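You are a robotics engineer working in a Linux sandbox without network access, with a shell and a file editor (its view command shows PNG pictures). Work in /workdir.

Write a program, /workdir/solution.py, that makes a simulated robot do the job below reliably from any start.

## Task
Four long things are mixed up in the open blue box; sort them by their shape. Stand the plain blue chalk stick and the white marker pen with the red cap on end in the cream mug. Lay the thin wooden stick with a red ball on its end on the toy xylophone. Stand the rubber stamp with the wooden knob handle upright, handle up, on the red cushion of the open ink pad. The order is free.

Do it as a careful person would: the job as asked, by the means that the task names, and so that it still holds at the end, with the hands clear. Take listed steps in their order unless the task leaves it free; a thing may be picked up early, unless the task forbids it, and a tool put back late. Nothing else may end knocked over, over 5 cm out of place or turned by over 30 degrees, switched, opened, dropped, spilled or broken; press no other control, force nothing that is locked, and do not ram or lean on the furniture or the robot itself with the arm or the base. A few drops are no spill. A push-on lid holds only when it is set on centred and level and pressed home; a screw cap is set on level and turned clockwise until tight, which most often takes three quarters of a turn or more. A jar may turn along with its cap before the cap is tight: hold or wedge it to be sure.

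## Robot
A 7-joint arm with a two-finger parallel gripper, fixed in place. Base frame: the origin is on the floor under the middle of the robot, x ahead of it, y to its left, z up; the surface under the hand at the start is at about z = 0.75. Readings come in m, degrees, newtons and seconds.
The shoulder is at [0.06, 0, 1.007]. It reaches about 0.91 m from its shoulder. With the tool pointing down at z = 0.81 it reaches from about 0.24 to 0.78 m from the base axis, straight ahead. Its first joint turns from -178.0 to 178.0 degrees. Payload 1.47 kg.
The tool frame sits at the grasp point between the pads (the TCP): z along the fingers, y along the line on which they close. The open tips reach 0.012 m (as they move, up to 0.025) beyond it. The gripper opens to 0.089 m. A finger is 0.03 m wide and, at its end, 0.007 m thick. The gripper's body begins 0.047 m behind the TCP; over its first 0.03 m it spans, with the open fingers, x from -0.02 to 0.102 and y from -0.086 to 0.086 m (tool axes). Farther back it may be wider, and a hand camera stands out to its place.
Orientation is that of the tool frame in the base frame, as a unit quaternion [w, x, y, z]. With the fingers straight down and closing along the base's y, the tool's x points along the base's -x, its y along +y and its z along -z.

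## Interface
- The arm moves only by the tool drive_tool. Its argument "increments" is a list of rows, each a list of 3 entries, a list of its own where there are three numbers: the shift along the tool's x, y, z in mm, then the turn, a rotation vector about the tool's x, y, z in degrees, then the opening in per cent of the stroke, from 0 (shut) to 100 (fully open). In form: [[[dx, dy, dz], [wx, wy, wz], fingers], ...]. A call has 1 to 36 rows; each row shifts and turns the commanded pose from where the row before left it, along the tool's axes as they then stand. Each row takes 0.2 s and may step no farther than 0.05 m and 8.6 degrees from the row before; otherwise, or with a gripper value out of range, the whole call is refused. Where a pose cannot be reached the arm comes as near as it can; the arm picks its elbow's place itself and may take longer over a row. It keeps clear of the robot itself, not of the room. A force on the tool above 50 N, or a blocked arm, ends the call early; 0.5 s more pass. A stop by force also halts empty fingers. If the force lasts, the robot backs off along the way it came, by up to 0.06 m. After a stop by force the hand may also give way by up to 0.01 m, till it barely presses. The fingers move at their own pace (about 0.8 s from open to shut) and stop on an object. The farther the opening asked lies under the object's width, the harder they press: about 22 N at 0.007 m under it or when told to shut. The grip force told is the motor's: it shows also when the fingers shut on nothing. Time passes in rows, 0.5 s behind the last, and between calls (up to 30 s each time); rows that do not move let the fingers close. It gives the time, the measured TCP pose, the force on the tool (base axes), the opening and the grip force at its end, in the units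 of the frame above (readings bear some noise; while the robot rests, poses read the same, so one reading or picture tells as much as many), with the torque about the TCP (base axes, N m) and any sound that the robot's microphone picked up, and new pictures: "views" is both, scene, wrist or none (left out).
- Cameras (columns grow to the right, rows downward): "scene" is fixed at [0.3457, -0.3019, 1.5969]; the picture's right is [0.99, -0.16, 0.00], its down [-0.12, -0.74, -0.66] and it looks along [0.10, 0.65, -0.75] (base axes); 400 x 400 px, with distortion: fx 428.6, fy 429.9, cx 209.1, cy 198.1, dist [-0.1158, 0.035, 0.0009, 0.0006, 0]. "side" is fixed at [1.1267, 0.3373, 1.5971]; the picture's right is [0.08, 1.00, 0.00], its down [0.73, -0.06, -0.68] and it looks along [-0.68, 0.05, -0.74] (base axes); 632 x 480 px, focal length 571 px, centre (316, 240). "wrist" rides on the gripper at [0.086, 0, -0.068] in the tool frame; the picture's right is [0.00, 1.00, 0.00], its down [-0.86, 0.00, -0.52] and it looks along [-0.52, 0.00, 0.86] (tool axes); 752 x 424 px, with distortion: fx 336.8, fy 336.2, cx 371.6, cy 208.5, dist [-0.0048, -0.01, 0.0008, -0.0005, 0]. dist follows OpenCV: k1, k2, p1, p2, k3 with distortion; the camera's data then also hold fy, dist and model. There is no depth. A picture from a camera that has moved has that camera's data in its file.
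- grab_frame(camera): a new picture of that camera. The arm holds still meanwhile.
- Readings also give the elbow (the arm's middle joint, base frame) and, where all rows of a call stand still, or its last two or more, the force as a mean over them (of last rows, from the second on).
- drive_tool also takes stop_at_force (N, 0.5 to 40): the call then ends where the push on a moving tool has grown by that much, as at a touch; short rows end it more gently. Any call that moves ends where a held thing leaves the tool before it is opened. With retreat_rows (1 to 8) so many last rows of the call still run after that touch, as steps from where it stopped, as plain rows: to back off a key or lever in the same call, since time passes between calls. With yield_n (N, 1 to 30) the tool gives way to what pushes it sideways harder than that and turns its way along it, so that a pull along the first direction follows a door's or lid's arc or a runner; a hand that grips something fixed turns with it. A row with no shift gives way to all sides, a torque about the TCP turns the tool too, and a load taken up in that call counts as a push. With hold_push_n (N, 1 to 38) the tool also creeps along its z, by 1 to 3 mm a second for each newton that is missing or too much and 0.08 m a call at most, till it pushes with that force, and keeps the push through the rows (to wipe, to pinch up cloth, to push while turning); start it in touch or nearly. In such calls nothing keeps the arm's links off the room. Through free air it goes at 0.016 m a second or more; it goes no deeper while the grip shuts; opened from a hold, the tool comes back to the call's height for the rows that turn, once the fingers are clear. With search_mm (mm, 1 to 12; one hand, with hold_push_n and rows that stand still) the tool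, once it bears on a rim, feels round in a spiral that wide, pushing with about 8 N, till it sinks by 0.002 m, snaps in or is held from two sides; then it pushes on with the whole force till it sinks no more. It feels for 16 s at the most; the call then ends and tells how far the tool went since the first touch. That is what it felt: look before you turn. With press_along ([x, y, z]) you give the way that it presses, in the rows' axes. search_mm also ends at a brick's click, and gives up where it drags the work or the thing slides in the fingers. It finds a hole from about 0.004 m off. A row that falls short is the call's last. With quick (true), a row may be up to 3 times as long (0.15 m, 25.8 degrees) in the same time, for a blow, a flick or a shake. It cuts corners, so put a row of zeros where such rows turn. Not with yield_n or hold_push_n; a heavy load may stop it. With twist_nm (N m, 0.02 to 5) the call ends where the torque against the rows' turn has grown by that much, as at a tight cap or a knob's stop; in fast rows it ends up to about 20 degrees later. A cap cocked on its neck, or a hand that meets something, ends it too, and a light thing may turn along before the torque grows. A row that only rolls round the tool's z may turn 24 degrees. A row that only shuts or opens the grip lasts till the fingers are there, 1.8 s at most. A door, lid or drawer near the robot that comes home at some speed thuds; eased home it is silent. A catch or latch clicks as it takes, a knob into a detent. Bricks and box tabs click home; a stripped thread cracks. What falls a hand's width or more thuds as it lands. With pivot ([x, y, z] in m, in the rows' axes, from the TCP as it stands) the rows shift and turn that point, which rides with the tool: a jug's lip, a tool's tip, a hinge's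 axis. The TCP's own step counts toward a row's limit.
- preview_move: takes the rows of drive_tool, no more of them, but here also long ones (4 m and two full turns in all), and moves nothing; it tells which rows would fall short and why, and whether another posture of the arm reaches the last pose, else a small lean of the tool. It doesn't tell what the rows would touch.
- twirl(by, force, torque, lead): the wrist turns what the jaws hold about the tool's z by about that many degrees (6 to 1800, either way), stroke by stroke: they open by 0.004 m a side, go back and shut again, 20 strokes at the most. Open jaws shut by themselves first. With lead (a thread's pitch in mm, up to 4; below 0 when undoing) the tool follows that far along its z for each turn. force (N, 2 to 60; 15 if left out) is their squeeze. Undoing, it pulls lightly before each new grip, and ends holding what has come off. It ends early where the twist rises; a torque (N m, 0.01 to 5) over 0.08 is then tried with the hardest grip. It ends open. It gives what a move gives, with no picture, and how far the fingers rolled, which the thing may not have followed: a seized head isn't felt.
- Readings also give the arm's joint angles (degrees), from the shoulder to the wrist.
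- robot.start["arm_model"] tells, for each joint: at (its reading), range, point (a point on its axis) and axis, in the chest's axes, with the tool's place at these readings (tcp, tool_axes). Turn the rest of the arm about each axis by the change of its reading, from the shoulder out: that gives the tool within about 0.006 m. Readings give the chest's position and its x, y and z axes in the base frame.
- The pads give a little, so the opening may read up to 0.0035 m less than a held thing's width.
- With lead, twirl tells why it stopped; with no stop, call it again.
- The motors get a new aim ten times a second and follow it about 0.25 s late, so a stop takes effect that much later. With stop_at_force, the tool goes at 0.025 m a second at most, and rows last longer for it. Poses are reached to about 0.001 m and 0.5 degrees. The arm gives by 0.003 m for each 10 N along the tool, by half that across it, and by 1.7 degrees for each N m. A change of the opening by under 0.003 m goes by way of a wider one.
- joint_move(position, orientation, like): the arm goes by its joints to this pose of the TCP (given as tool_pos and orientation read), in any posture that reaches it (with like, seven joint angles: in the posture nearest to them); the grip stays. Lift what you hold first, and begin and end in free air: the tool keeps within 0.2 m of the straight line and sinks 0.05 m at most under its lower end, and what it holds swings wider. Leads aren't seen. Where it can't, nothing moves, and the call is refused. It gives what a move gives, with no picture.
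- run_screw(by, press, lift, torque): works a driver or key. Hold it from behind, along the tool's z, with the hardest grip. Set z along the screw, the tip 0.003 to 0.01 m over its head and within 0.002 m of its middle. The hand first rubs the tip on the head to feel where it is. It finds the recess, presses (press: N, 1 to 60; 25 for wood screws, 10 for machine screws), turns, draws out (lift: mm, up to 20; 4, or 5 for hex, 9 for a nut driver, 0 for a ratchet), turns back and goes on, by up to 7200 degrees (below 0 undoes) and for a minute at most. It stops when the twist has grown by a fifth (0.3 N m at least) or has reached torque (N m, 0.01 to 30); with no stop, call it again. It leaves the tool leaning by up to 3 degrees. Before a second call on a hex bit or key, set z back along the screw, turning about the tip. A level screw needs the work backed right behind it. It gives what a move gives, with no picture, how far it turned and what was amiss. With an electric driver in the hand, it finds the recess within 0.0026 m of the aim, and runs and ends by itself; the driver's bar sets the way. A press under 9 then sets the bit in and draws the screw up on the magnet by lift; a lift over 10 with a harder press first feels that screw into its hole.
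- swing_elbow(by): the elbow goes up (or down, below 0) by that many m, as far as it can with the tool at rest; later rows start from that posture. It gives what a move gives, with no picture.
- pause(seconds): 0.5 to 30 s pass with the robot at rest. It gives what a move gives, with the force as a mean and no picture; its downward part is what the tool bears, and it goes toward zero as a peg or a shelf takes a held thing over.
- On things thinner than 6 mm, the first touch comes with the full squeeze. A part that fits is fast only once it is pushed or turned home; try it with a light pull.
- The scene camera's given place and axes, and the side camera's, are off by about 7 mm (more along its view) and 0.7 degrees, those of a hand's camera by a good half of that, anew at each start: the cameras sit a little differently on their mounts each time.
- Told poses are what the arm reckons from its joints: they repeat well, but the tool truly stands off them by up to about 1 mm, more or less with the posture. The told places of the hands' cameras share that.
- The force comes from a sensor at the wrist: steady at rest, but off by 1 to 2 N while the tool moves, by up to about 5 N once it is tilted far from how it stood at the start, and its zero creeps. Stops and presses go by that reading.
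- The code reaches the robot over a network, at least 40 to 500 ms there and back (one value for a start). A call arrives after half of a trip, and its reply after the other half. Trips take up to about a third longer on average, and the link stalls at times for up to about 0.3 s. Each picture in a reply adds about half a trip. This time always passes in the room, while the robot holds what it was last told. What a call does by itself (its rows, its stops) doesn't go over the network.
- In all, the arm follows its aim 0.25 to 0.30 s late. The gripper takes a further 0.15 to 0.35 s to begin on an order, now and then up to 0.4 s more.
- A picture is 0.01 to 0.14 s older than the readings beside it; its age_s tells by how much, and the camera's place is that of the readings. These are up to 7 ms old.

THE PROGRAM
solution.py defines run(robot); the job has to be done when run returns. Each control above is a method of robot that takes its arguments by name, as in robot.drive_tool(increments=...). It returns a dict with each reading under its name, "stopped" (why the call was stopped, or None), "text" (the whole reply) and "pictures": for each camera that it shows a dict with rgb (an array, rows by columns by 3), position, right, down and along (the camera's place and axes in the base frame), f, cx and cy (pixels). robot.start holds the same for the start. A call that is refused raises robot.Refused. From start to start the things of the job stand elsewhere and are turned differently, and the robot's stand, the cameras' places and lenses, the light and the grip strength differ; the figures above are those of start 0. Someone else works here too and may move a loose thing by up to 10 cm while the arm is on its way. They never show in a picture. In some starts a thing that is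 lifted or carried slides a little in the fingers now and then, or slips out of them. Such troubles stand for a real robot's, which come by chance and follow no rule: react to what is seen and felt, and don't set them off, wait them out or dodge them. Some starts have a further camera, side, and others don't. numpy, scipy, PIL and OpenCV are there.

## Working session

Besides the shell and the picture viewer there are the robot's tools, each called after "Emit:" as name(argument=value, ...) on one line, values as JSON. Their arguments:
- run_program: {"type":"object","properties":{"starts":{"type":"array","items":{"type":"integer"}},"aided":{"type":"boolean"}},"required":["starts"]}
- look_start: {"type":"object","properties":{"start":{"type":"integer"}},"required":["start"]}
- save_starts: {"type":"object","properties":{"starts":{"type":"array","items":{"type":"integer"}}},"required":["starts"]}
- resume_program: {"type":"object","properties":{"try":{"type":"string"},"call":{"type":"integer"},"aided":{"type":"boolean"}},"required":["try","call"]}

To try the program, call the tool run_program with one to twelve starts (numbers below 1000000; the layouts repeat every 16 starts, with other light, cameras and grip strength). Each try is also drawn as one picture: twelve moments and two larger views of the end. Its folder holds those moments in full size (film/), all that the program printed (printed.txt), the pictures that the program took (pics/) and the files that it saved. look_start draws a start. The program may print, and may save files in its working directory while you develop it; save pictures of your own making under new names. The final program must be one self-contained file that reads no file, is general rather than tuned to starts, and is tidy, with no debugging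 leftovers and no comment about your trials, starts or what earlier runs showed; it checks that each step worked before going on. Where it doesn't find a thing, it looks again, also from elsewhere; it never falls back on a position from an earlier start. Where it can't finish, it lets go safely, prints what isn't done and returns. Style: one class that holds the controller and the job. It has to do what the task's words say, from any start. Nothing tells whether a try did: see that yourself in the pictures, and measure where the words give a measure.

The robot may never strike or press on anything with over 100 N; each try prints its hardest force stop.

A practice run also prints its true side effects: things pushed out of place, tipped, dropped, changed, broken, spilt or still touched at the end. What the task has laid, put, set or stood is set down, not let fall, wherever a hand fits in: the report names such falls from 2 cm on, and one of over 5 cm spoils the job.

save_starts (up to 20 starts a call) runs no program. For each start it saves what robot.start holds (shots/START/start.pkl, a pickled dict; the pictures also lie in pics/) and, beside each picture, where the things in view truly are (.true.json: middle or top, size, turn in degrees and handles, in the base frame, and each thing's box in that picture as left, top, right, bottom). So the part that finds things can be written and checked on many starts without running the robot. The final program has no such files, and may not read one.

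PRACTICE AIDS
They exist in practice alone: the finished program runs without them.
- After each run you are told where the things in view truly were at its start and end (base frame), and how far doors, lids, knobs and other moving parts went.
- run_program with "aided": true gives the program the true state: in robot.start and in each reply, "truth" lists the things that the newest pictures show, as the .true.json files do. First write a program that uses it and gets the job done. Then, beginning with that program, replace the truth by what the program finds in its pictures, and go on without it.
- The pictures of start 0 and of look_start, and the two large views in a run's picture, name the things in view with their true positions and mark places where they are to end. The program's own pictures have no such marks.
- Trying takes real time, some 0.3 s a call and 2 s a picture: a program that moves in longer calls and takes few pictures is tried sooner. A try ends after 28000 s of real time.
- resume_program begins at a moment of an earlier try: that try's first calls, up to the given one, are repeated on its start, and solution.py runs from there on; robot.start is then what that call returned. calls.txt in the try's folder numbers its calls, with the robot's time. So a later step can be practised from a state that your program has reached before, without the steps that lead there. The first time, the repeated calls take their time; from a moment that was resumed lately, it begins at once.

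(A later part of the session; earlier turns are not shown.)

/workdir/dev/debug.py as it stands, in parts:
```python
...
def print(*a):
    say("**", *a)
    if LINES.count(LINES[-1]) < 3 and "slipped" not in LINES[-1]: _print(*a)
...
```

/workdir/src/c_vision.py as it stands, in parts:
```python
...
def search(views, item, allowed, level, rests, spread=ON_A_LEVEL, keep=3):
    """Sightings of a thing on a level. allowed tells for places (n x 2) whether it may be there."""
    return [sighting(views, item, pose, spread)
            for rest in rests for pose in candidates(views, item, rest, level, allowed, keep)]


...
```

Emit:
run_program(starts=[17,18,19,20], aided=true)

```text
start 17: the program ran to its end; ended at 1868 s after 644 calls; force stops 0; side effects: none; picture: runs/016_start17/film.png
truly, at the start (base frame, m): chalk stick middle [0.535, 0.225, 0.802], turned -90.0 degrees; mug top [0.313, 0.221, 0.757], turned -40.0 degrees; rubber stamp middle [0.47, 0.215, 0.793], turned -90.0 degrees; ink pad top [0.371, 0.696, 0.764], turned -81.0 degrees; marker pen middle [0.5, 0.3, 0.763], turned 0.0 degrees; xylophone mallet middle [0.5, 0.372, 0.765], turned -32.0 degrees; toy xylophone middle [0.74, 0.318, 0.771], turned 84.0 degrees; mug middle [0.327, 0.21, 0.797], turned -40.0 degrees; gift box middle [0.5, 0.3, 0.798], turned -90.0 degrees; song book middle [0.661, 0.02, 0.756], turned -102.0 degrees
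truly, at the end (base frame, m): chalk stick middle [0.35, 0.298, 0.76], turned -61.0 degrees; mug top [0.312, 0.221, 0.757], turned -39.0 degrees; rubber stamp middle [0.37, 0.696, 0.803], turned -80.0 degrees; ink pad top [0.371, 0.697, 0.764], turned -81.0 degrees; marker pen middle [0.312, 0.219, 0.824], turned -83.0 degrees; xylophone mallet middle [0.745, 0.321, 0.798], turned 176.0 degrees; toy xylophone middle [0.74, 0.318, 0.771], turned 84.0 degrees; mug middle [0.326, 0.209, 0.797], turned -39.0 degrees; gift box middle [0.513, 0.302, 0.798], turned -89.0 degrees; song book middle [0.661, 0.02, 0.756], turned -102.0 degrees
truly, parts that move: rear wheels turns from 0 (shut) to 360 (open) degrees: -0 at the start, -0 to -0 on the way, -0 at the end; front wheels turns from 0 (shut) to 360 (open) degrees: -0 at the start, -0 to -0 on the way, -0 at the end
not done: chalk
end t 1867.9 calls 644 pics 213 cpu 210

start 18: the program ran to its end; ended at 620 s after 287 calls; force stops 0; side effects: mallet was dropped, not set down; stamp was dropped, not set down; picture: runs/016_start18/film.png
truly, at the start (base frame, m): chalk stick middle [0.485, 0.175, 0.802], turned -90.0 degrees; mug top [0.446, -0.09, 0.757], turned -78.0 degrees; rubber stamp middle [0.42, 0.165, 0.793], turned -90.0 degrees; ink pad top [0.347, 0.535, 0.764], turned -148.0 degrees; marker pen middle [0.45, 0.25, 0.763], turned 0.0 degrees; xylophone mallet middle [0.45, 0.322, 0.765], turned -32.0 degrees; toy xylophone middle [0.681, 0.202, 0.771], turned 94.0 degrees; gift box middle [0.45, 0.25, 0.798], turned -90.0 degrees; mug middle [0.45, -0.108, 0.797], turned -78.0 degrees
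truly, at the end (base frame, m): chalk stick middle [0.445, -0.096, 0.805], turned -103.0 degrees; mug top [0.446, -0.09, 0.757], turned -78.0 degrees; rubber stamp middle [0.347, 0.535, 0.803], turned -148.0 degrees; ink pad top [0.347, 0.535, 0.764], turned -148.0 degrees; marker pen middle [0.448, -0.071, 0.824], turned -101.0 degrees; xylophone mallet middle [0.685, 0.202, 0.802], turned -177.0 degrees; toy xylophone middle [0.681, 0.202, 0.771], turned 94.0 degrees; mug middle [0.45, -0.108, 0.797], turned -78.0 degrees; nail polish bottle cap middle [0.581, -0.267, 0.795], turned -90.0 degrees; nail polish bottle cap middle [0.551, -0.318, 0.795], turned -90.0 degrees; nail polish bottle cap middle [0.575, -0.297, 0.795], turned -90.0 degrees; nail polish bottle cap middle [0.527, -0.339, 0.795], turned -90.0 degrees; nail polish bottle cap middle [0.623, -0.255, 0.795], turned -90.0 degrees; nail polish bottle cap middle [0.608, -0.282, 0.795], turned -90.0 degrees; nail polish bottle middle [0.581, -0.267, 0.786], turned -90.0 degrees; rice cake bag middle [0.386, -0.339, 0.764], turned -167.0 degrees
truly, parts that move: rear wheels turns from 0 (shut) to 360 (open) degrees: -0 at the start, -0 to -0 on the way, -0 at the end; front wheels turns from 0 (shut) to 360 (open) degrees: -0 at the start, -0 to -0 on the way, -0 at the end
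setback: the blue box has moved
all four things are in their places
end t 620.0 calls 287 pics 110 cpu 54

start 19: the program ran to its end; ended at 1929 s after 781 calls; force stops 0; side effects: none; picture: runs/016_start19/film.png
truly, at the start (base frame, m): chalk stick middle [0.537, -0.219, 0.802], turned -135.0 degrees; rubber stamp middle [0.484, -0.18, 0.793], turned -135.0 degrees; ink pad top [0.825, 0.325, 0.764], turned -175.0 degrees; marker pen middle [0.566, -0.141, 0.763], turned -45.0 degrees; xylophone mallet middle [0.617, -0.091, 0.765], turned -77.0 degrees; toy xylophone middle [0.683, -0.287, 0.771], turned 115.0 degrees; mug middle [0.328, -0.114, 0.797], turned -56.0 degrees; rice cake bag middle [0.104, -0.512, 0.764], turned 148.0 degrees; nail polish bottle cap middle [0.293, -0.6, 0.795], turned -135.0 degrees; nail polish bottle cap middle [0.204, -0.612, 0.795], turned -135.0 degrees; nail polish bottle cap middle [0.235, -0.614, 0.795], turned -135.0 degrees; nail polish bottle cap middle [0.267, -0.617, 0.795], turned -135.0 degrees; rice cake bag middle [0.114, -0.595, 0.791], turned 134.0 degrees; nail polish bottle middle [0.293, -0.6, 0.786], turned -135.0 degrees; nail polish bottle middle [0.204, -0.612, 0.786], turned -135.0 degrees; nail polish bottle cap middle [0.301, -0.629, 0.795], turned -135.0 degrees
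truly, at the end (base frame, m): chalk stick middle [0.57, -0.154, 0.764], turned 121.0 degrees; mug top [0.33, -0.088, 0.757], turned -66.0 degrees; rubber stamp middle [0.823, 0.325, 0.803], turned 20.0 degrees; ink pad top [0.825, 0.325, 0.764], turned -175.0 degrees; marker pen middle [0.332, -0.085, 0.824], turned 155.0 degrees; xylophone mallet middle [0.697, -0.304, 0.798], turned 96.0 degrees; toy xylophone middle [0.683, -0.287, 0.771], turned 115.0 degrees; mug middle [0.338, -0.104, 0.797], turned -66.0 degrees; gift box middle [0.568, -0.142, 0.798], turned -135.0 degrees; song book middle [0.482, -0.453, 0.756], turned -147.0 degrees
truly, parts that move: rear wheels turns from 0 (shut) to 360 (open) degrees: -0 at the start, -0 to -0 on the way, -0 at the end; front wheels turns from 0 (shut) to 360 (open) degrees: -0 at the start, -0 to -0 on the way, -0 at the end; kitchen scale tare button slides from 0 (shut) to 2 (open) mm: -0 at the start, -0 to -0 on the way, -0 at the end
setback: the marker has moved
setback: the way to the blue box has changed
setback: the chalk has not come to rest where it should
setback: the chalk has not come to rest where it should
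setback: the way to the mug has changed
setback: a move has ended early: stopped in row 4: the force on the tool changed by as much as was asked; the commanded pose now lies on the row's line, as far along as the tool got
setback: the way to the blue box has changed
setback: a move has ended early: stopped in row 11: the force on the tool changed by as much as was asked; the commanded pose now lies on the row's line, as far along as the tool got
not done: chalk
end t 1928.6 calls 781 pics 273 cpu 242

start 20: the program ran to its end; ended at 1266 s after 448 calls; force stops 0; side effects: none; picture: runs/016_start20/film.png
truly, at the start (base frame, m): chalk stick middle [0.535, 0.225, 0.802], turned -90.0 degrees; mug top [0.354, -0.068, 0.757], turned 176.0 degrees; rubber stamp middle [0.47, 0.215, 0.793], turned -90.0 degrees; ink pad top [0.349, 0.677, 0.764], turned 77.0 degrees; marker pen middle [0.5, 0.3, 0.763], turned 0.0 degrees; xylophone mallet middle [0.5, 0.372, 0.765], turned -32.0 degrees; toy xylophone middle [0.671, 0.234, 0.771], turned 170.0 degrees
truly, at the end (base frame, m): chalk stick middle [0.36, -0.066, 0.805], turned 30.0 degrees; mug top [0.354, -0.068, 0.757], turned 176.0 degrees; rubber stamp middle [0.354, 0.685, 0.803], turned -119.0 degrees; ink pad top [0.348, 0.681, 0.764], turned 76.0 degrees; marker pen middle [0.337, -0.08, 0.824], turned -78.0 degrees; xylophone mallet middle [0.672, 0.24, 0.801], turned 79.0 degrees; toy xylophone middle [0.671, 0.234, 0.771], turned 170.0 degrees; mug middle [0.336, -0.067, 0.797], turned 176.0 degrees; rice cake bag middle [0.436, -0.289, 0.764], turned -167.0 degrees; rice cake bag middle [0.502, -0.34, 0.791], turned 179.0 degrees; nail polish bottle cap middle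 [0.577, -0.289, 0.795], turned -90.0 degrees; rice cake bag middle [0.38, -0.439, 0.783], turned -134.0 degrees; nail polish bottle cap middle [0.601, -0.268, 0.795], turned -90.0 degrees; nail polish bottle middle [0.577, -0.289, 0.786], turned -90.0 degrees; bath crayon pack middle [0.332, -0.453, 0.759], turned -155.0 degrees; nail polish bottle cap middle [0.631, -0.217, 0.795], turned -90.0 degrees
truly, parts that move: rear wheels turns from 0 (shut) to 360 (open) degrees: -0 at the start, -0 to -0 on the way, -0 at the end; front wheels turns from 0 (shut) to 360 (open) degrees: -0 at the start, -0 to -0 on the way, -0 at the end
setback: the blue box has moved
setback: there is no clear way to set the chalk down
setback: there is no clear way to set the chalk down
all four things are in their places
end t 1265.2 calls 448 pics 166 cpu 143
```

```bash
cd /workdir; cat > dev/ev2.sh <<'E'
#!/bin/bash
# the story of a run
for d in "$@"; do for r in /workdir/runs/$d; do echo "== $r"; python3 - $r/log.txt <<'P' | cut -c1-${W:-135} | sed -n "${S:-1},$((${S:-1}+${N:-40}))p"
import sys,re
L=open(sys.argv[1]).read().split('\n'); out=[]
for i,l in enumerate(L):
    if l.startswith('take') or 'x: drag' in l and 0:
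        it=l.split()[1]; f=next((x for x in L[i::-1] if x.startswith(f'  find {it}')),''); out.append('T '+l.split()[3]+' '+re.sub(r' True \S+s','',f[7:]))
    elif l.startswith('set'): out.append('  '+' '.join(l.split()[:4]))
    elif re.search(r'\*\* |TRUTH|REFUSED|travel:',l) and 'slipped' not in l or 'SLID' in l and 'SLID' not in ''.join(L[i-4:i]): out.append('  '+l.strip().replace('setback: ',''))
print('\n'.join(out))
P
done; done
E
chmod +x dev/ev2.sh; dev/ev2.sh 016_start18; N=34 dev/ev2.sh 016_start17
```

```text
== /workdir/runs/016_start18
T 26 chalk v[9, 10] 0.68/1.00 [0.487 0.176 0.802] up 1.00 err [ 1.9  0.6 -0. ] tilt 0
  ** x: DROP chalk kind 0 call 35
T 46 chalk v[16, 17] 0.70/1.00 [0.487 0.175 0.802] up 1.00 err [ 2.1  1.2 -0. ] tilt 0
  set chalk call 55
T 77 stamp v[28, 29] 0.81/1.00 [0.422 0.166 0.793] up 1.00 err [ 1.8  1.1 -0. ] tilt 0
  ** x: DROP stamp kind 0 call 86
T 97 stamp v[35, 36] 0.80/1.00 [0.422 0.166 0.793] up 1.00 err [ 1.4  0.9 -0. ] tilt 0
  set stamp call 106
T 128 mallet v[47, 48] 0.96/1.00 [0.452 0.323 0.761] up 0.04 err [ 1.7  1.  -0. ] tilt 0
  ** x: DROP mallet kind 0 call 137
T 148 mallet v[54, 55] 0.94/1.00 [0.447 0.327 0.761] up 0.04 err [ 2.  1. -0.] tilt 0
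  set mallet call 157
  SLID mallet v61 base [-3.  -4.5 -1.2] tool [-3.5  4.3  0.3] tilt 20 up 0.04
T 180 marker v[66, 67] 0.90/1.00 [0.452 0.252 0.763] up 0.00 err [ 1.8  1.9 -0. ] tilt 0
  ** x: DROP marker kind 0 call 189
T 200 marker v[73, 74] 0.88/1.00 [0.449 0.252 0.763] up -0.00 err [ 1.9  2.8 -0. ] tilt 18
  set marker call 209
  ** the blue box has moved
  set marker call 218
T 236 marker v[87, 88] 0.87/1.00 [0.449 0.203 0.763] up -0.00 err [ 0.7  0.5 -0. ] tilt 18
  set marker call 245
  travel: off 1.0mm 0.2deg joints [59.3, 2.0, 11.0, 121.2, -36.1, 31.8, 30.7] planned [ 71.   2.  -1. 121. -36.  31.  30.]
  ** all four things are in their places
  ** end t 620.0 calls 287 pics 110 cpu 54
== /workdir/runs/016_start17
T 26 chalk v[9, 10] 0.68/1.00 [0.534 0.225 0.802] up 1.00 err [-1.2 -0.2  0. ] tilt 0
  ** x: DROP chalk kind 2 call 36
T 51 chalk v[20, 21] 0.97/0.99 [0.376 0.271 0.76 ] up -0.00 err [-1.9 -0.7 -0.2] tilt 90
  ** x: no plan
T 59 stamp v[22, 23] 0.81/1.00 [0.469 0.215 0.793] up 1.00 err [-1.4  0.1 -0. ] tilt 0
  ** x: DROP stamp kind 0 call 68
T 83 stamp v[31, 32] 0.74/1.00 [0.521 0.213 0.77 ] up 0.00 err [-4.6 -0.4  0. ] tilt 89
  ** x: no plan
T 91 mallet v[35, 36] 0.96/1.00 [0.499 0.372 0.761] up 0.04 err [-1.5 -0.1 -0. ] tilt 0
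  ** x: DROP mallet kind 0 call 100
T 111 mallet v[42, 43] 0.94/1.00 [0.494 0.364 0.761] up 0.04 err [-0.5  2.7  4. ] tilt 101
  SLID mallet v48 base [-1.  -3.  -3.8] tool [-1.9 -3.   3.4] tilt 103 up 0.04
  set mallet call 120
T 143 marker v[54, 55] 0.88/1.00 [0.499 0.301 0.763] up 0.00 err [-1.2  1.1  0. ] tilt 0
  ** x: DROP marker kind 0 call 152
T 163 marker v[61, 62] 0.89/1.00 [0.498 0.3   0.763] up -0.00 err [-1.7  0.5  0. ] tilt 0
  set marker call 172
T 190 marker v[71, 72] 0.86/1.00 [0.499 0.348 0.763] up 0.00 err [ 0.  -0.6 -0. ] tilt 0
T 208 marker v[77, 78] 0.82/1.00 [0.498 0.345 0.763] up 0.00 err [-0.5 -0.3  0. ] tilt 18
  set marker call 217
T 251 chalk v[94, 95] 0.96/0.99 [0.376 0.271 0.76 ] up 0.00 err [-1.8 -0.8 -0.2] tilt 90
  ** x: no plan
  ** x: drag chalk call 251
  TRUTH chalk stick moved [-32.  -4.   0.] between v96 and v97
T 271 chalk v[99, 100] 0.94/0.78 [0.345 0.268 0.76 ] up 0.00 err [-0.8 -0.5 -0.2] tilt 90
  ** x: no plan
  ** x: drag chalk call 271
  TRUTH chalk stick moved [35. 24.  0.] between v101 and v102
T 290 chalk v[104, 105] 0.92/1.00 [0.379 0.292 0.76 ] up 0.00 err [-1.7 -0.1 -0.2] tilt 90
  ** x: no plan
  ** x: drag chalk call 290
  TRUTH chalk stick moved [-39. -16.   0.] between v106 and v107
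T 308 chalk v[109, 110] 0.96/0.84 [0.341 0.276 0.76 ] up 0.00 err [-1.  -0.  -0.2] tilt 90
  ** x: no plan
  ** x: drag chalk call 308
```

```bash
cd /workdir; grep -A9 -E "^set (stamp|mallet)" runs/016_start18/log.txt | cut -c1-150; N=40 dev/ev2.sh 016_start20
```

```text
set stamp call 106 t=224 lean 16 w=0.0308 grip=27.7
  hold stamp v42 moved 0.0mm 0.0deg w=0.0308 err [1.2 0.1 0.1] tilt 0
  confirm ink pad v42 True 0.82/0.86 moved 1.5mm 0.0deg err [0.3 0.1]
  hold stamp v43 moved 0.0mm 0.0deg w=0.0308 err [1.2 1.  0.2] tilt 0
  confirm ink pad v43 True 0.73/0.69 moved 0.5mm 0.0deg err [-0.2  0.2]
   [call 112 t=241.9] stopped: stopped in row 30: the force on the tool changed b F=[-0.5, -0.3, 0.2] w=0.0308 z=0.8318
  hold stamp v44 moved 0.0mm 0.0deg w=0.0308 err [0.7 0.9 0.4] tilt 0
  find ink pad v[45, 46] True 0.1s 0.67/0.77 [0.348 0.537 0.758] up 1.00 err [1.4 1.7]
  find stamp v[45, 46] True 0.5s 0.77/1.00 [0.348 0.537 0.803] up 1.00 err [ 1.   1.6 -0. ] tilt 0
  find blue box v[47, 48] True 0.1s 0.87/0.75 [0.451 0.251 0.798] up 1.00 err [1.1 0.6 0.5] tilt 0
--
set mallet call 157 t=326 lean 20 w=0.008 grip=28.1
  hold mallet v61 moved 0.0mm 0.0deg w=0.008 err [3.  4.5 1.2] tilt 20
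  SLID mallet v61 base [-3.  -4.5 -1.2] tool [-3.5  4.3  0.3] tilt 20 up 0.04
  confirm xylophone v61 True 0.82/0.59 moved 0.8mm 0.1deg err [ 2.3 -0.5 -1. ] tilt 0
  hold mallet v62 moved 0.0mm 0.0deg w=0.008 err [3.1 4.2 0.9] tilt 20
  SLID mallet v62 base [-3.1 -4.2 -0.9] tool [-3.5  4.  -0. ] tilt 20 up 0.05
  confirm xylophone v62 True 0.81/0.63 moved 0.3mm 0.0deg err [ 2.  -0.4 -1. ] tilt 0
   [call 164 t=345.1] stopped: stopped in row 28: the force on the tool changed b F=[0.5, -0.3, 0.4] w=0.008 z=0.8255
  hold mallet v63 moved 0.0mm 0.0deg w=0.008 err [2.6 4.  0.8] tilt 19
  SLID mallet v63 base [-2.6 -4.  -0.8] tool [-3.   3.8 -0.1] tilt 19 up 0.04
== /workdir/runs/016_start20
T 26 chalk v[9, 10] 0.68/1.00 [0.535 0.226 0.802] up 1.00 err [ 0.4  0.6 -0. ] tilt 0
  ** x: DROP chalk kind 1 call 36
  TRUTH marker pen moved [ 7. 34.  0.] between v15 and v16
T 47 chalk v[16, 17] 0.87/1.00 [0.508 0.265 0.764] up -0.00 err [ 0.   1.4 -0.2] tilt 90
  ** x: no plan
T 55 stamp v[20, 21] 0.81/1.00 [0.47  0.216 0.793] up 1.00 err [ 0.4  0.8 -0. ] tilt 0
  ** x: DROP stamp kind 2 call 65
T 80 stamp v[31, 32] 0.82/1.00 [0.329 0.572 0.766] up 0.00 err [3.5 0.4 0. ] tilt 89
  SLID stamp v35 base [ 0.   4.4 -1.4] tool [-2.1 -3.9  1.4] tilt 89 up -0.00
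  set stamp call 90
T 123 mallet v[44, 45] 0.92/1.00 [0.5   0.374 0.761] up 0.04 err [-0.7  0.9 -0. ] tilt 0
  ** x: DROP mallet kind 0 call 132
T 143 mallet v[51, 52] 0.93/1.00 [0.494 0.377 0.761] up 0.04 err [-1.   1.1 -0. ] tilt 0
  set mallet call 152
  SLID mallet v61 base [-4.1  0.7 -1.2] tool [-0.4 -4.2  1.1] tilt 16 up 0.04
T 180 marker v[66, 67] 0.87/1.00 [0.507 0.334 0.763] up 0.00 err [ 0.  -0.3 -0. ] tilt 144
  ** x: no plan
T 188 chalk v[70, 71] 0.85/1.00 [0.508 0.265 0.764] up -0.00 err [-0.1  1.2 -0.2] tilt 90
  ** x: no plan
  ** x: drag chalk call 188
  TRUTH chalk stick moved [33. 32.  0.] between v74 and v75
  TRUTH marker pen moved [ 9. 19. -1.] between v74 and v75
T 204 chalk v[75, 76] 0.82/1.00 [0.541 0.297 0.764] up -0.00 err [-0.4  1.1 -0.2] tilt 90
  set chalk call 214
  ** the blue box has moved
  set chalk call 234
  ** there is no clear way to set the chalk down
  set chalk call 238
  ** there is no clear way to set the chalk down
T 252 chalk v[91, 92] 0.81/1.00 [0.539 0.298 0.764] up -0.00 err [-0.5  1.2 -0.2] tilt 90
  ** x: no plan
  ** x: drag chalk call 252
  TRUTH chalk stick moved [-33. -30.   0.] between v95 and v96
T 269 chalk v[96, 97] 0.87/1.00 [0.506 0.268 0.764] up -0.00 err [-0.4  1.1 -0.2] tilt 90
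  set chalk call 278
T 305 chalk v[109, 110] 0.83/1.00 [0.5   0.306 0.802] up 1.00 err [ 0.4  1.  -0. ] tilt 180
  set chalk call 314
T 341 marker v[123, 124] 0.87/1.00 [0.516 0.353 0.763] up 0.00 err [-0.5  0.4  1. ] tilt 145
  ** x: DROP marker kind 1 call 352
T 363 marker v[130, 131] 0.84/1.00 [0.465 0.277 0.763] up 0.00 err [-0.4  0.4  0. ] tilt 162
  set marker call 372
```

```bash
cd /workdir; grep -B3 -h "blue box has moved" runs/016_start{18,20}/log.txt | cut -c1-130; N=60 dev/ev2.sh 016_start19
```

```text
  confirm blue box v80 True 0.59/0.58 moved 3.0mm 0.1deg err [-0.1  2.6  0.5] tilt 0
  hold marker v81 moved 0.0mm 0.0deg w=0.0168 err [0.3 2.3 1.9] tilt 18
  confirm blue box v81 False 0.16/0.50 moved 0.0mm 0.0deg err [-0.1  2.6  0.5] tilt 0
** setback: the blue box has moved
--
  hold chalk v85 moved 0.0mm 0.0deg w=0.0308 err [-0.6 -0.   0.7] tilt 180
  hold chalk v86 moved 0.0mm 0.0deg w=0.0308 err [0.2 0.3 0.5] tilt 180
  confirm blue box v86 False 0.22/0.50 moved 0.0mm 0.0deg err [-0.3  0.   0.5] tilt 0
** setback: the blue box has moved
== /workdir/runs/016_start19
T 27 chalk v[9, 10] 0.73/1.00 [ 0.537 -0.219  0.802] up 1.00 err [ 0.5 -0.3 -0. ] tilt 0
  ** x: DROP chalk kind 2 call 37
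T 48 chalk v[18, 19] 0.86/1.00 [ 0.409 -0.148  0.798] up 1.00 err [-0.3  0.3  0. ] tilt 0
  ** x: no plan
T 57 stamp v[20, 21] 0.81/1.00 [ 0.485 -0.18   0.793] up 1.00 err [ 0.7  0.1 -0. ] tilt 0
  ** x: DROP stamp kind 0 call 68
T 79 stamp v[27, 28] 0.81/1.00 [ 0.484 -0.184  0.793] up 1.00 err [-0.2 -0.1 -0. ] tilt 0
  set stamp call 90
T 120 mallet v[42, 43] 0.96/1.00 [ 0.617 -0.091  0.761] up 0.04 err [-0.5  0.4 -0. ] tilt 0
  ** x: DROP mallet kind 2 call 130
T 141 mallet v[49, 50] 0.89/0.88 [ 0.654 -0.205  0.839] up -0.50 err [-1.1  0.4  0.6] tilt 33
  set mallet call 156
T 179 marker v[64, 65] 0.86/1.00 [ 0.566 -0.14   0.763] up -0.00 err [ 0.3  0.5 -0. ] tilt 0
  ** x: DROP marker kind 0 call 188
T 199 marker v[71, 72] 0.89/1.00 [ 0.563 -0.139  0.763] up -0.00 err [ 0.8  0.7 -0. ] tilt 0
  TRUTH marker pen moved [61. 59. -1.] between v75 and v76
  ** the marker has moved
T 218 marker v[79, 80] 0.84/1.00 [ 0.623 -0.082  0.763] up -0.00 err [-0.4 -1.3  1. ] tilt 145
  ** x: no plan
T 226 chalk v[85, 86] 0.87/1.00 [ 0.409 -0.147  0.798] up 1.00 err [-0.5  0.9 -0. ] tilt 0
  ** x: no plan
  ** x: drag chalk call 226
  TRUTH chalk stick moved [-29. -22. -38.] between v87 and v88
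T 242 chalk v[90, 91] 0.84/1.00 [ 0.38  -0.169  0.76 ] up -0.00 err [-0.3  0.7 -0.2] tilt 90
  set chalk call 251
  SLID chalk v98 base [ -8.3 -10.1  16.7] tool [ -5.    1.7 -20.6] tilt 90 up -0.34
  ** the way to the blue box has changed
  [call 265] REFUSED it found no way there; nothing moved {'position': [0.2868059244074654, -0.22182502767705015, 0.9713971621905511], 
  set chalk call 265
  [call 271] REFUSED it found no way there; nothing moved {'position': [0.28702473909563, -0.2222535030985202, 0.971397162168574], 'ori
  SLID chalk v102 base [10.7  1.3 17.1] tool [ -4.9   1.7 -19.6] tilt 20 up -1.00
  ** the chalk has not come to rest where it should
  [call 284] REFUSED it found no way there; nothing moved {'position': [0.28705442683140264, -0.22239820415134023, 0.9713971621676412],
  set chalk call 284
  SLID chalk v109 base [10.7  1.7 17.6] tool [ -5.2   1.3 -20. ] tilt 19 up -1.00
  ** the chalk has not come to rest where it should
T 315 chalk v[114, 115] 0.84/1.00 [ 0.378 -0.167  0.76 ] up -0.00 err [-0.   0.2 -0.2] tilt 90
  SLID chalk v118 base [ -7.4 -11.3  15.7] tool [ -4.9   1.5 -20. ] tilt 90 up -0.31
  set chalk call 324
  [call 334] REFUSED it found no way there; nothing moved {'position': [0.29179482094512493, -0.21818702580583796, 0.971397162238792], 
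  SLID chalk v121 base [  5.7 -15.   24.4] tool [ -7.1   1.6 -28.3] tilt 19 up -1.00
  ** the way to the mug has changed
  [call 343] REFUSED it found no way there; nothing moved {'position': [0.29082037423375195, -0.2185928116483521, 0.9713971621684703], 
  set chalk call 343
  [call 349] REFUSED it found no way there; nothing moved {'position': [0.29112618578684607, -0.21875586812063663, 0.9713971621688537],
  SLID chalk v125 base [15.1  2.6 24.7] tool [ -5.7   1.7 -28.4] tilt 23 up -1.00
  ** a move has ended early: stopped in row 4: the force on the tool changed by as much as was asked; the commanded pose now lies on th
  [call 359] REFUSED it found no way there; nothing moved {'position': [0.29083034938067137, -0.21861765597110844, 0.971397162169237], 
  set chalk call 359
  [call 365] REFUSED it found no way there; nothing moved {'position': [0.2942675267859622, -0.21661746172546173, 0.9713971621697075], 
  SLID chalk v130 base [15.3  2.9 25.3] tool [ -5.5   1.2 -29.2] tilt 25 up -1.00
  TRUTH mug moved [10. -1.  0.] between v131 and v132
  TRUTH mug moved [11. -1.  0.] between v131 and v132
  ** the chalk has not come to rest where it should
  TRUTH mug moved [-4.  5.  0.] between v132 and v133
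T 389 chalk v[135, 136] 0.84/1.00 [ 0.378 -0.167  0.76 ] up 0.00 err [ 0.3 -0.1 -0.2] tilt 90
  set chalk call 398
T 423 chalk v[146, 147] 0.91/1.00 [ 0.566 -0.141  0.764] up 0.00 err [ 0.5 -0.1 -0.2] tilt 90
  set chalk call 432
  ** the way to the blue box has changed
  set chalk call 450
```

```bash
cd /workdir; ls; ls src dev; wc -l src/*; cat dev/build.sh; cat src/a_geo.py src/b_things.py
```

```text
__pycache__
dev
pics
runs
shots
solution.py
src
start0
dev:
a1.py
a2.py
a3.py
a4.py
a5.py
build.sh
collect.py
debug.py
e1.py
ed.py
ev.sh
ev2.sh
lib.py
m_scene.png
m_w0.png
m_w1.png
montage.py
old
show.py
sv.py
t1.py
t10.py
t11.py
t12.py
t13.py
t14.py
t15.py
t16.py
t2.py
t3.py
t4.py
t5.py
t6.py
t7.py
t8.py
t9.py
v.png
v1.png
var.py
z.py

src:
a_geo.py
b_things.py
c_vision.py
d_arm.py
e_plan.py
f_job.py
  114 src/a_geo.py
  118 src/b_things.py
  361 src/c_vision.py
  115 src/d_arm.py
  233 src/e_plan.py
  482 src/f_job.py
 1423 total
#!/bin/bash
# build.sh final | debug [mischief seed]
cd /workdir; cat src/[0-9a-f]_*.py > solution.py
[ $1 = debug ] && sed "s/__VERBOSE__/${2:-0}/" dev/debug.py >> solution.py
python3 -m py_compile solution.py && wc -l solution.py
from contextlib import contextmanager, suppress
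from functools import lru_cache
from types import SimpleNamespace

import cv2
import numpy as np
from scipy.spatial import ConvexHull
from scipy.spatial.transform import Rotation

# ---------------------------------------------------------------- geometry
# Lengths are in metres, angles in degrees, poses are 4 x 4 matrices.

UP = np.array([0.0, 0.0, 1.0])


def shift(x=0.0, y=0.0, z=0.0):
    pose = np.tile(np.eye(4), np.broadcast(x, y, z).shape + (1, 1))
    pose[..., 0, 3], pose[..., 1, 3], pose[..., 2, 3] = x, y, z
    return pose


def turn(axis, angle):
    angle = np.radians(angle)
    i, j = {"x": (1, 2), "y": (2, 0), "z": (0, 1)}[axis]
    pose = np.tile(np.eye(4), np.shape(angle) + (1, 1))
    pose[..., i, i] = pose[..., j, j] = np.cos(angle)
    pose[..., j, i], pose[..., i, j] = np.sin(angle), -np.sin(angle)
    return pose


def twist(step):
    """The pose of a shift step[:3] with a rotation vector step[3:] (radians)."""
    pose = shift(*step[:3])
    pose[:3, :3] = Rotation.from_rotvec(step[3:]).as_matrix()
    return pose


def invert(pose):
    return np.linalg.inv(pose)


def carry(pose, points):
    """Points (n x 3) given in the frame of one or many poses, in the outer frame."""
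    return points @ np.swapaxes(pose[..., :3, :3], -1, -2) + pose[..., None, :3, 3]


def turning(start, end):
    """The rotation vector (radians, in the first pose's axes) from one pose to another."""
    return Rotation.from_matrix(np.swapaxes(start[..., :3, :3], -1, -2) @ end[..., :3, :3]).as_rotvec()


def apart(start, end):
    """The distance and the angle between poses."""
    return (np.linalg.norm(end[..., :3, 3] - start[..., :3, 3], axis=-1),
            np.degrees(np.linalg.norm(turning(start, end), axis=-1)))


def heading(vector):
    return np.degrees(np.arctan2(vector[..., 1], vector[..., 0]))


def wrap(angle):
    return (angle + 180.0) % 360.0 - 180.0


def cuboid(x, y, z):
    """The corners of a block, given its range along each axis."""
    return np.array([[a, b, c] for a in x for b in y for c in z], float)


def lathe(*rings, sides=24):
    """Points of a round body about z, given as (height, radius) rings."""
    angle = np.linspace(0, 2 * np.pi, sides, endpoint=False)
    return np.concatenate([np.c_[r * np.cos(angle), r * np.sin(angle), np.full(sides, z)]
                           for z, r in rings])


def ball(z, radius, height=None):
    angle = np.linspace(0, np.pi, 11)
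    return lathe(*zip(z + (height or radius) * np.cos(angle), radius * np.sin(angle)), sides=20)


def rounded(x, y, corner, *heights):
    """Points of an upright prism of half sides x and y with rounded edges."""
    ring = lathe((0, corner), sides=16) @ turn("z", 11.25)[:3, :3]
    ring[:, :2] += np.sign(ring[:, :2]) * [x - corner, y - corner]
    return np.concatenate([ring + z * UP for z in heights])


def pebble(half, radius):
    """Points of a block standing on z = 0, with all its edges rounded."""
    points = ball(0, radius)
    return points + np.sign(points.round(9)) * (np.array(half) - radius) + half[2] * UP


def over(polygon, points, margin=0.0):
    """Whether points lie over a convex body, as seen from above."""
    sides = ConvexHull(polygon[:, :2]).equations
    return (points[..., :2] @ sides[:, :2].T + sides[:, 2] < margin).all(-1)


def skin(bodies, spacing):
    """Points all over the faces of convex bodies, their edges and corners above all."""
    kept = []
    for body in bodies:
        points = []
        for triangle in body[ConvexHull(body).simplices]:
            steps = int(2 * np.ptp(triangle, axis=0).max() / spacing) + 1
            i, j = np.tril_indices(steps + 1)
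            points.append(np.c_[steps - i, i - j, j] @ triangle / steps)
        points = np.concatenate(points)
        points = points[np.argsort(-np.abs((points - body.mean(0)) / np.ptp(body, axis=0)).sum(1))]
        kept.append(points[np.unique(np.round(points / spacing), axis=0, return_index=True)[1]])
    return np.concatenate(kept)


# ------------------------------------------------------------------ things

TABLE = 0.75
BAR_COLOURS = ("orange", "amber", "yellow", "lime", "green", "cyan", "azure", "violet")

# Each colour: hue (middle, tolerance), saturation range, brightness range (the table is 1).
COLOURS = {
    "navy": ((220, 22), (0.42, 2), (0.08, 2)),
    "chalk": ((202, 21), (0.1, 0.5), (0.6, 2)),
    "shaded chalk": ((204, 22), (0.1, 0.62), (0.12, 2)),
    "red": ((0, 16), (0.42, 2), (0.12, 2)),
    "white": (None, (-1, 0.24), (0.4, 2)),
    "bare": (None, (-1, 0.13), (0.4, 2)),
    "beech": ((35, 18), (0.15, 0.45), (0.25, 2)),
    "oak": ((29, 14), (0.25, 0.72), (0.1, 2)),
    "cream": ((43, 16), (0.06, 0.6), (0.1, 2)),
    "hollow": ((42, 14), (0.13, 0.6), (0.06, 0.85)),
    "black": (None, (-1, 0.55), (-1, 0.4)),
    "orange": ((26, 8), (0.3, 2), (0.65, 2)),
    "amber": ((35, 8), (0.3, 2), (0.65, 2)),
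    "yellow": ((51, 10), (0.3, 2), (0.65, 2)),
    "lime": ((76, 16), (0.13, 2), (0.65, 2)),
    "green": ((150, 25), (0.15, 2), (0.65, 2)),
    "cyan": ((198, 10), (0.18, 0.55), (0.65, 2)),
    "azure": ((213, 10), (0.2, 0.6), (0.65, 2)),
    "violet": ((230, 10), (0.15, 0.5), (0.65, 2)),
}


def part(colour, points, solid=True, normal=None):
    """A convex piece of one colour. Solid ones hide each other; one with a normal is a face."""
    blend = np.random.default_rng(0).dirichlet(np.full(len(points), 1.5 / len(points)), 200)
    inside = 0.85 * blend @ points + 0.15 * points.mean(0)
    probes = [inside[0]]
    while len(probes) < 12:
        apart = np.linalg.norm(inside[:, None] - probes, axis=2).min(1)
        probes.append(inside[apart.argmax()])
    return SimpleNamespace(colour=colour, points=points, solid=solid, normal=normal, probes=np.array(probes),
                           width=np.median(np.ptp(points, axis=0)))


def faces(colour, points):
    """The six faces of a block with rounded edges."""
    return [part(colour, points[points @ normal > (points @ normal).max() - 0.0018], normal=normal)
            for normal in np.r_[np.eye(3), -np.eye(3)]]


def lit(parts, pose, shade):
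    """The parts in the light: no faces that don't look up, and nothing wholly below the level shade."""
    return [piece for piece in parts if (piece.normal is None or pose[2, :3] @ piece.normal > 0.6)
            and (piece.points @ pose[2, :3]).max() + pose[2, 3] > shade]


def resting(points, pose):
    """A pose raised or lowered till the lowest of its points is at z = 0."""
    return shift(z=-carry(pose, points)[:, 2].min()) @ pose


def thing(name, parts, bodies=None, rests=(np.eye(4),), leans=(), turns=360):
    """A rigid thing: the parts that are seen, the easiest to spot first, the bodies that take up
    room, and the ways in which it may rest or lean. It looks the same after turns degrees."""
    bodies = bodies or [piece.points for piece in parts]
    points = np.concatenate(bodies)
    return SimpleNamespace(name=name, parts=parts, bodies=bodies, points=points, turns=turns,
                           length=points[:, 2].max(), middle=(points.min(0) + points.max(0)) / 2,
                           rests=[resting(points, rest) for rest in rests],
                           leans=[resting(points, lean) for lean in leans])


def plate(x, y, *heights):
    return cuboid(x, (-y, y), heights)


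# The four long things have their z along their length and their foot at z = 0.
CHALK_BODY = pebble((0.0098, 0.0152, 0.048), 0.004)
CHALK = thing("chalk", faces("chalk", CHALK_BODY) + [part("shaded chalk", CHALK_BODY, solid=False)], [CHALK_BODY],
              rests=(np.eye(4), turn("y", 90), turn("y", 90) @ turn("z", 90)), turns=180,
              leans=[turn(axis, angle) for axis in "xy" for angle in (25, -25, 50, -50, 72, -72)])
MARKER = thing("marker", [part("red", lathe((0.0875, 0.009), (0.131, 0.009), (0.135, 0.007))),
                          part("white", lathe((0.0075, 0.0085), (0.086, 0.0085))),
                          part("red", lathe((0, 0.008), (0.0075, 0.0083)))],
               rests=turn("y", (90, 0, 180)), leans=turn("y", (14, 28, 45, 60, 75, 105, 120, 135, 152, 166)))
MALLET = thing("mallet", [part("red", ball(0.1605, 0.0105)),
                          part("beech", lathe((0, 0.004), (0.151, 0.004), sides=12))],
               rests=turn("y", (87.7,)), leans=turn("y", (25, 45, 60, 75, 105, 120, 135, 155)))
STAMP_PARTS = [part("oak", ball(0.062, 0.016)),
               part("oak", rounded(0.03, 0.0148, 0.003, 0.006, 0.02)),
               part("oak", lathe((0.021, 0.007), (0.05, 0.008), sides=12))]
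STAMP = thing("stamp", STAMP_PARTS,
              [rounded(0.029, 0.014, 0.002, 0, 0.006)] + [piece.points for piece in STAMP_PARTS],
              rests=(np.eye(4), turn("y", 90) @ turn("z", 90), turn("y", 108)),
              leans=[turn(axis, angle) for axis in "xy" for angle in (20, 45, 70, 120)])

# The four holders stand on the table. Each has two bodies: its outside, and the surface it offers.
BOX_OUTSIDE = plate((-0.1365, 0.1365), 0.0865, 0, 0.097)
BOX = thing("blue box", [part("navy", BOX_OUTSIDE)],
            [BOX_OUTSIDE, plate((-0.1335, 0.1335), 0.0835, 0.004)], turns=180)
MUG_OUTSIDE = lathe((0, 0.034), (0.01, 0.0395), (0.095, 0.0395), sides=36)
MUG = thing("mug", [part("hollow", lathe((0.095, 0.036), sides=36), solid=False), part("cream", MUG_OUTSIDE)],
            [MUG_OUTSIDE, lathe((0.007, 0.036), sides=36)], turns=1)
PAD = thing("ink pad", [part("red", plate((-0.05, 0.05), 0.031, 0.014), solid=False)]
            + [part("black", cuboid((-0.055, 0.055), (side * 0.0315, side * 0.036), (0.015,)), solid=False)
               for side in (1, -1)],
            [plate((-0.055, 0.055), 0.036, 0, 0.016), plate((-0.048, 0.048), 0.029, 0.014)], turns=180)
XYLOPHONE = thing("xylophone", [
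    part(BAR_COLOURS[i], plate(0.02155 * i + np.array([-0.0906, -0.0734]), 0.039 - 0.0007 * i, 0.04), solid=False)
    for i in (4, 0, 1, 2, 3, 5, 6, 7)], [plate((-0.097, 0.097), 0.04, 0, 0.04), plate((-0.091, 0.078), 0.036, 0.04)])

HOLDERS = (BOX, MUG, PAD, XYLOPHONE)
LONG_THINGS = (CHALK, STAMP, MALLET, MARKER)
HOMES = {"chalk": MUG, "stamp": PAD, "mallet": XYLOPHONE, "marker": MUG}


def surface_height(holder):
    """How high a holder's surface lies above the table."""
    return holder.bodies[1][0, 2]
```

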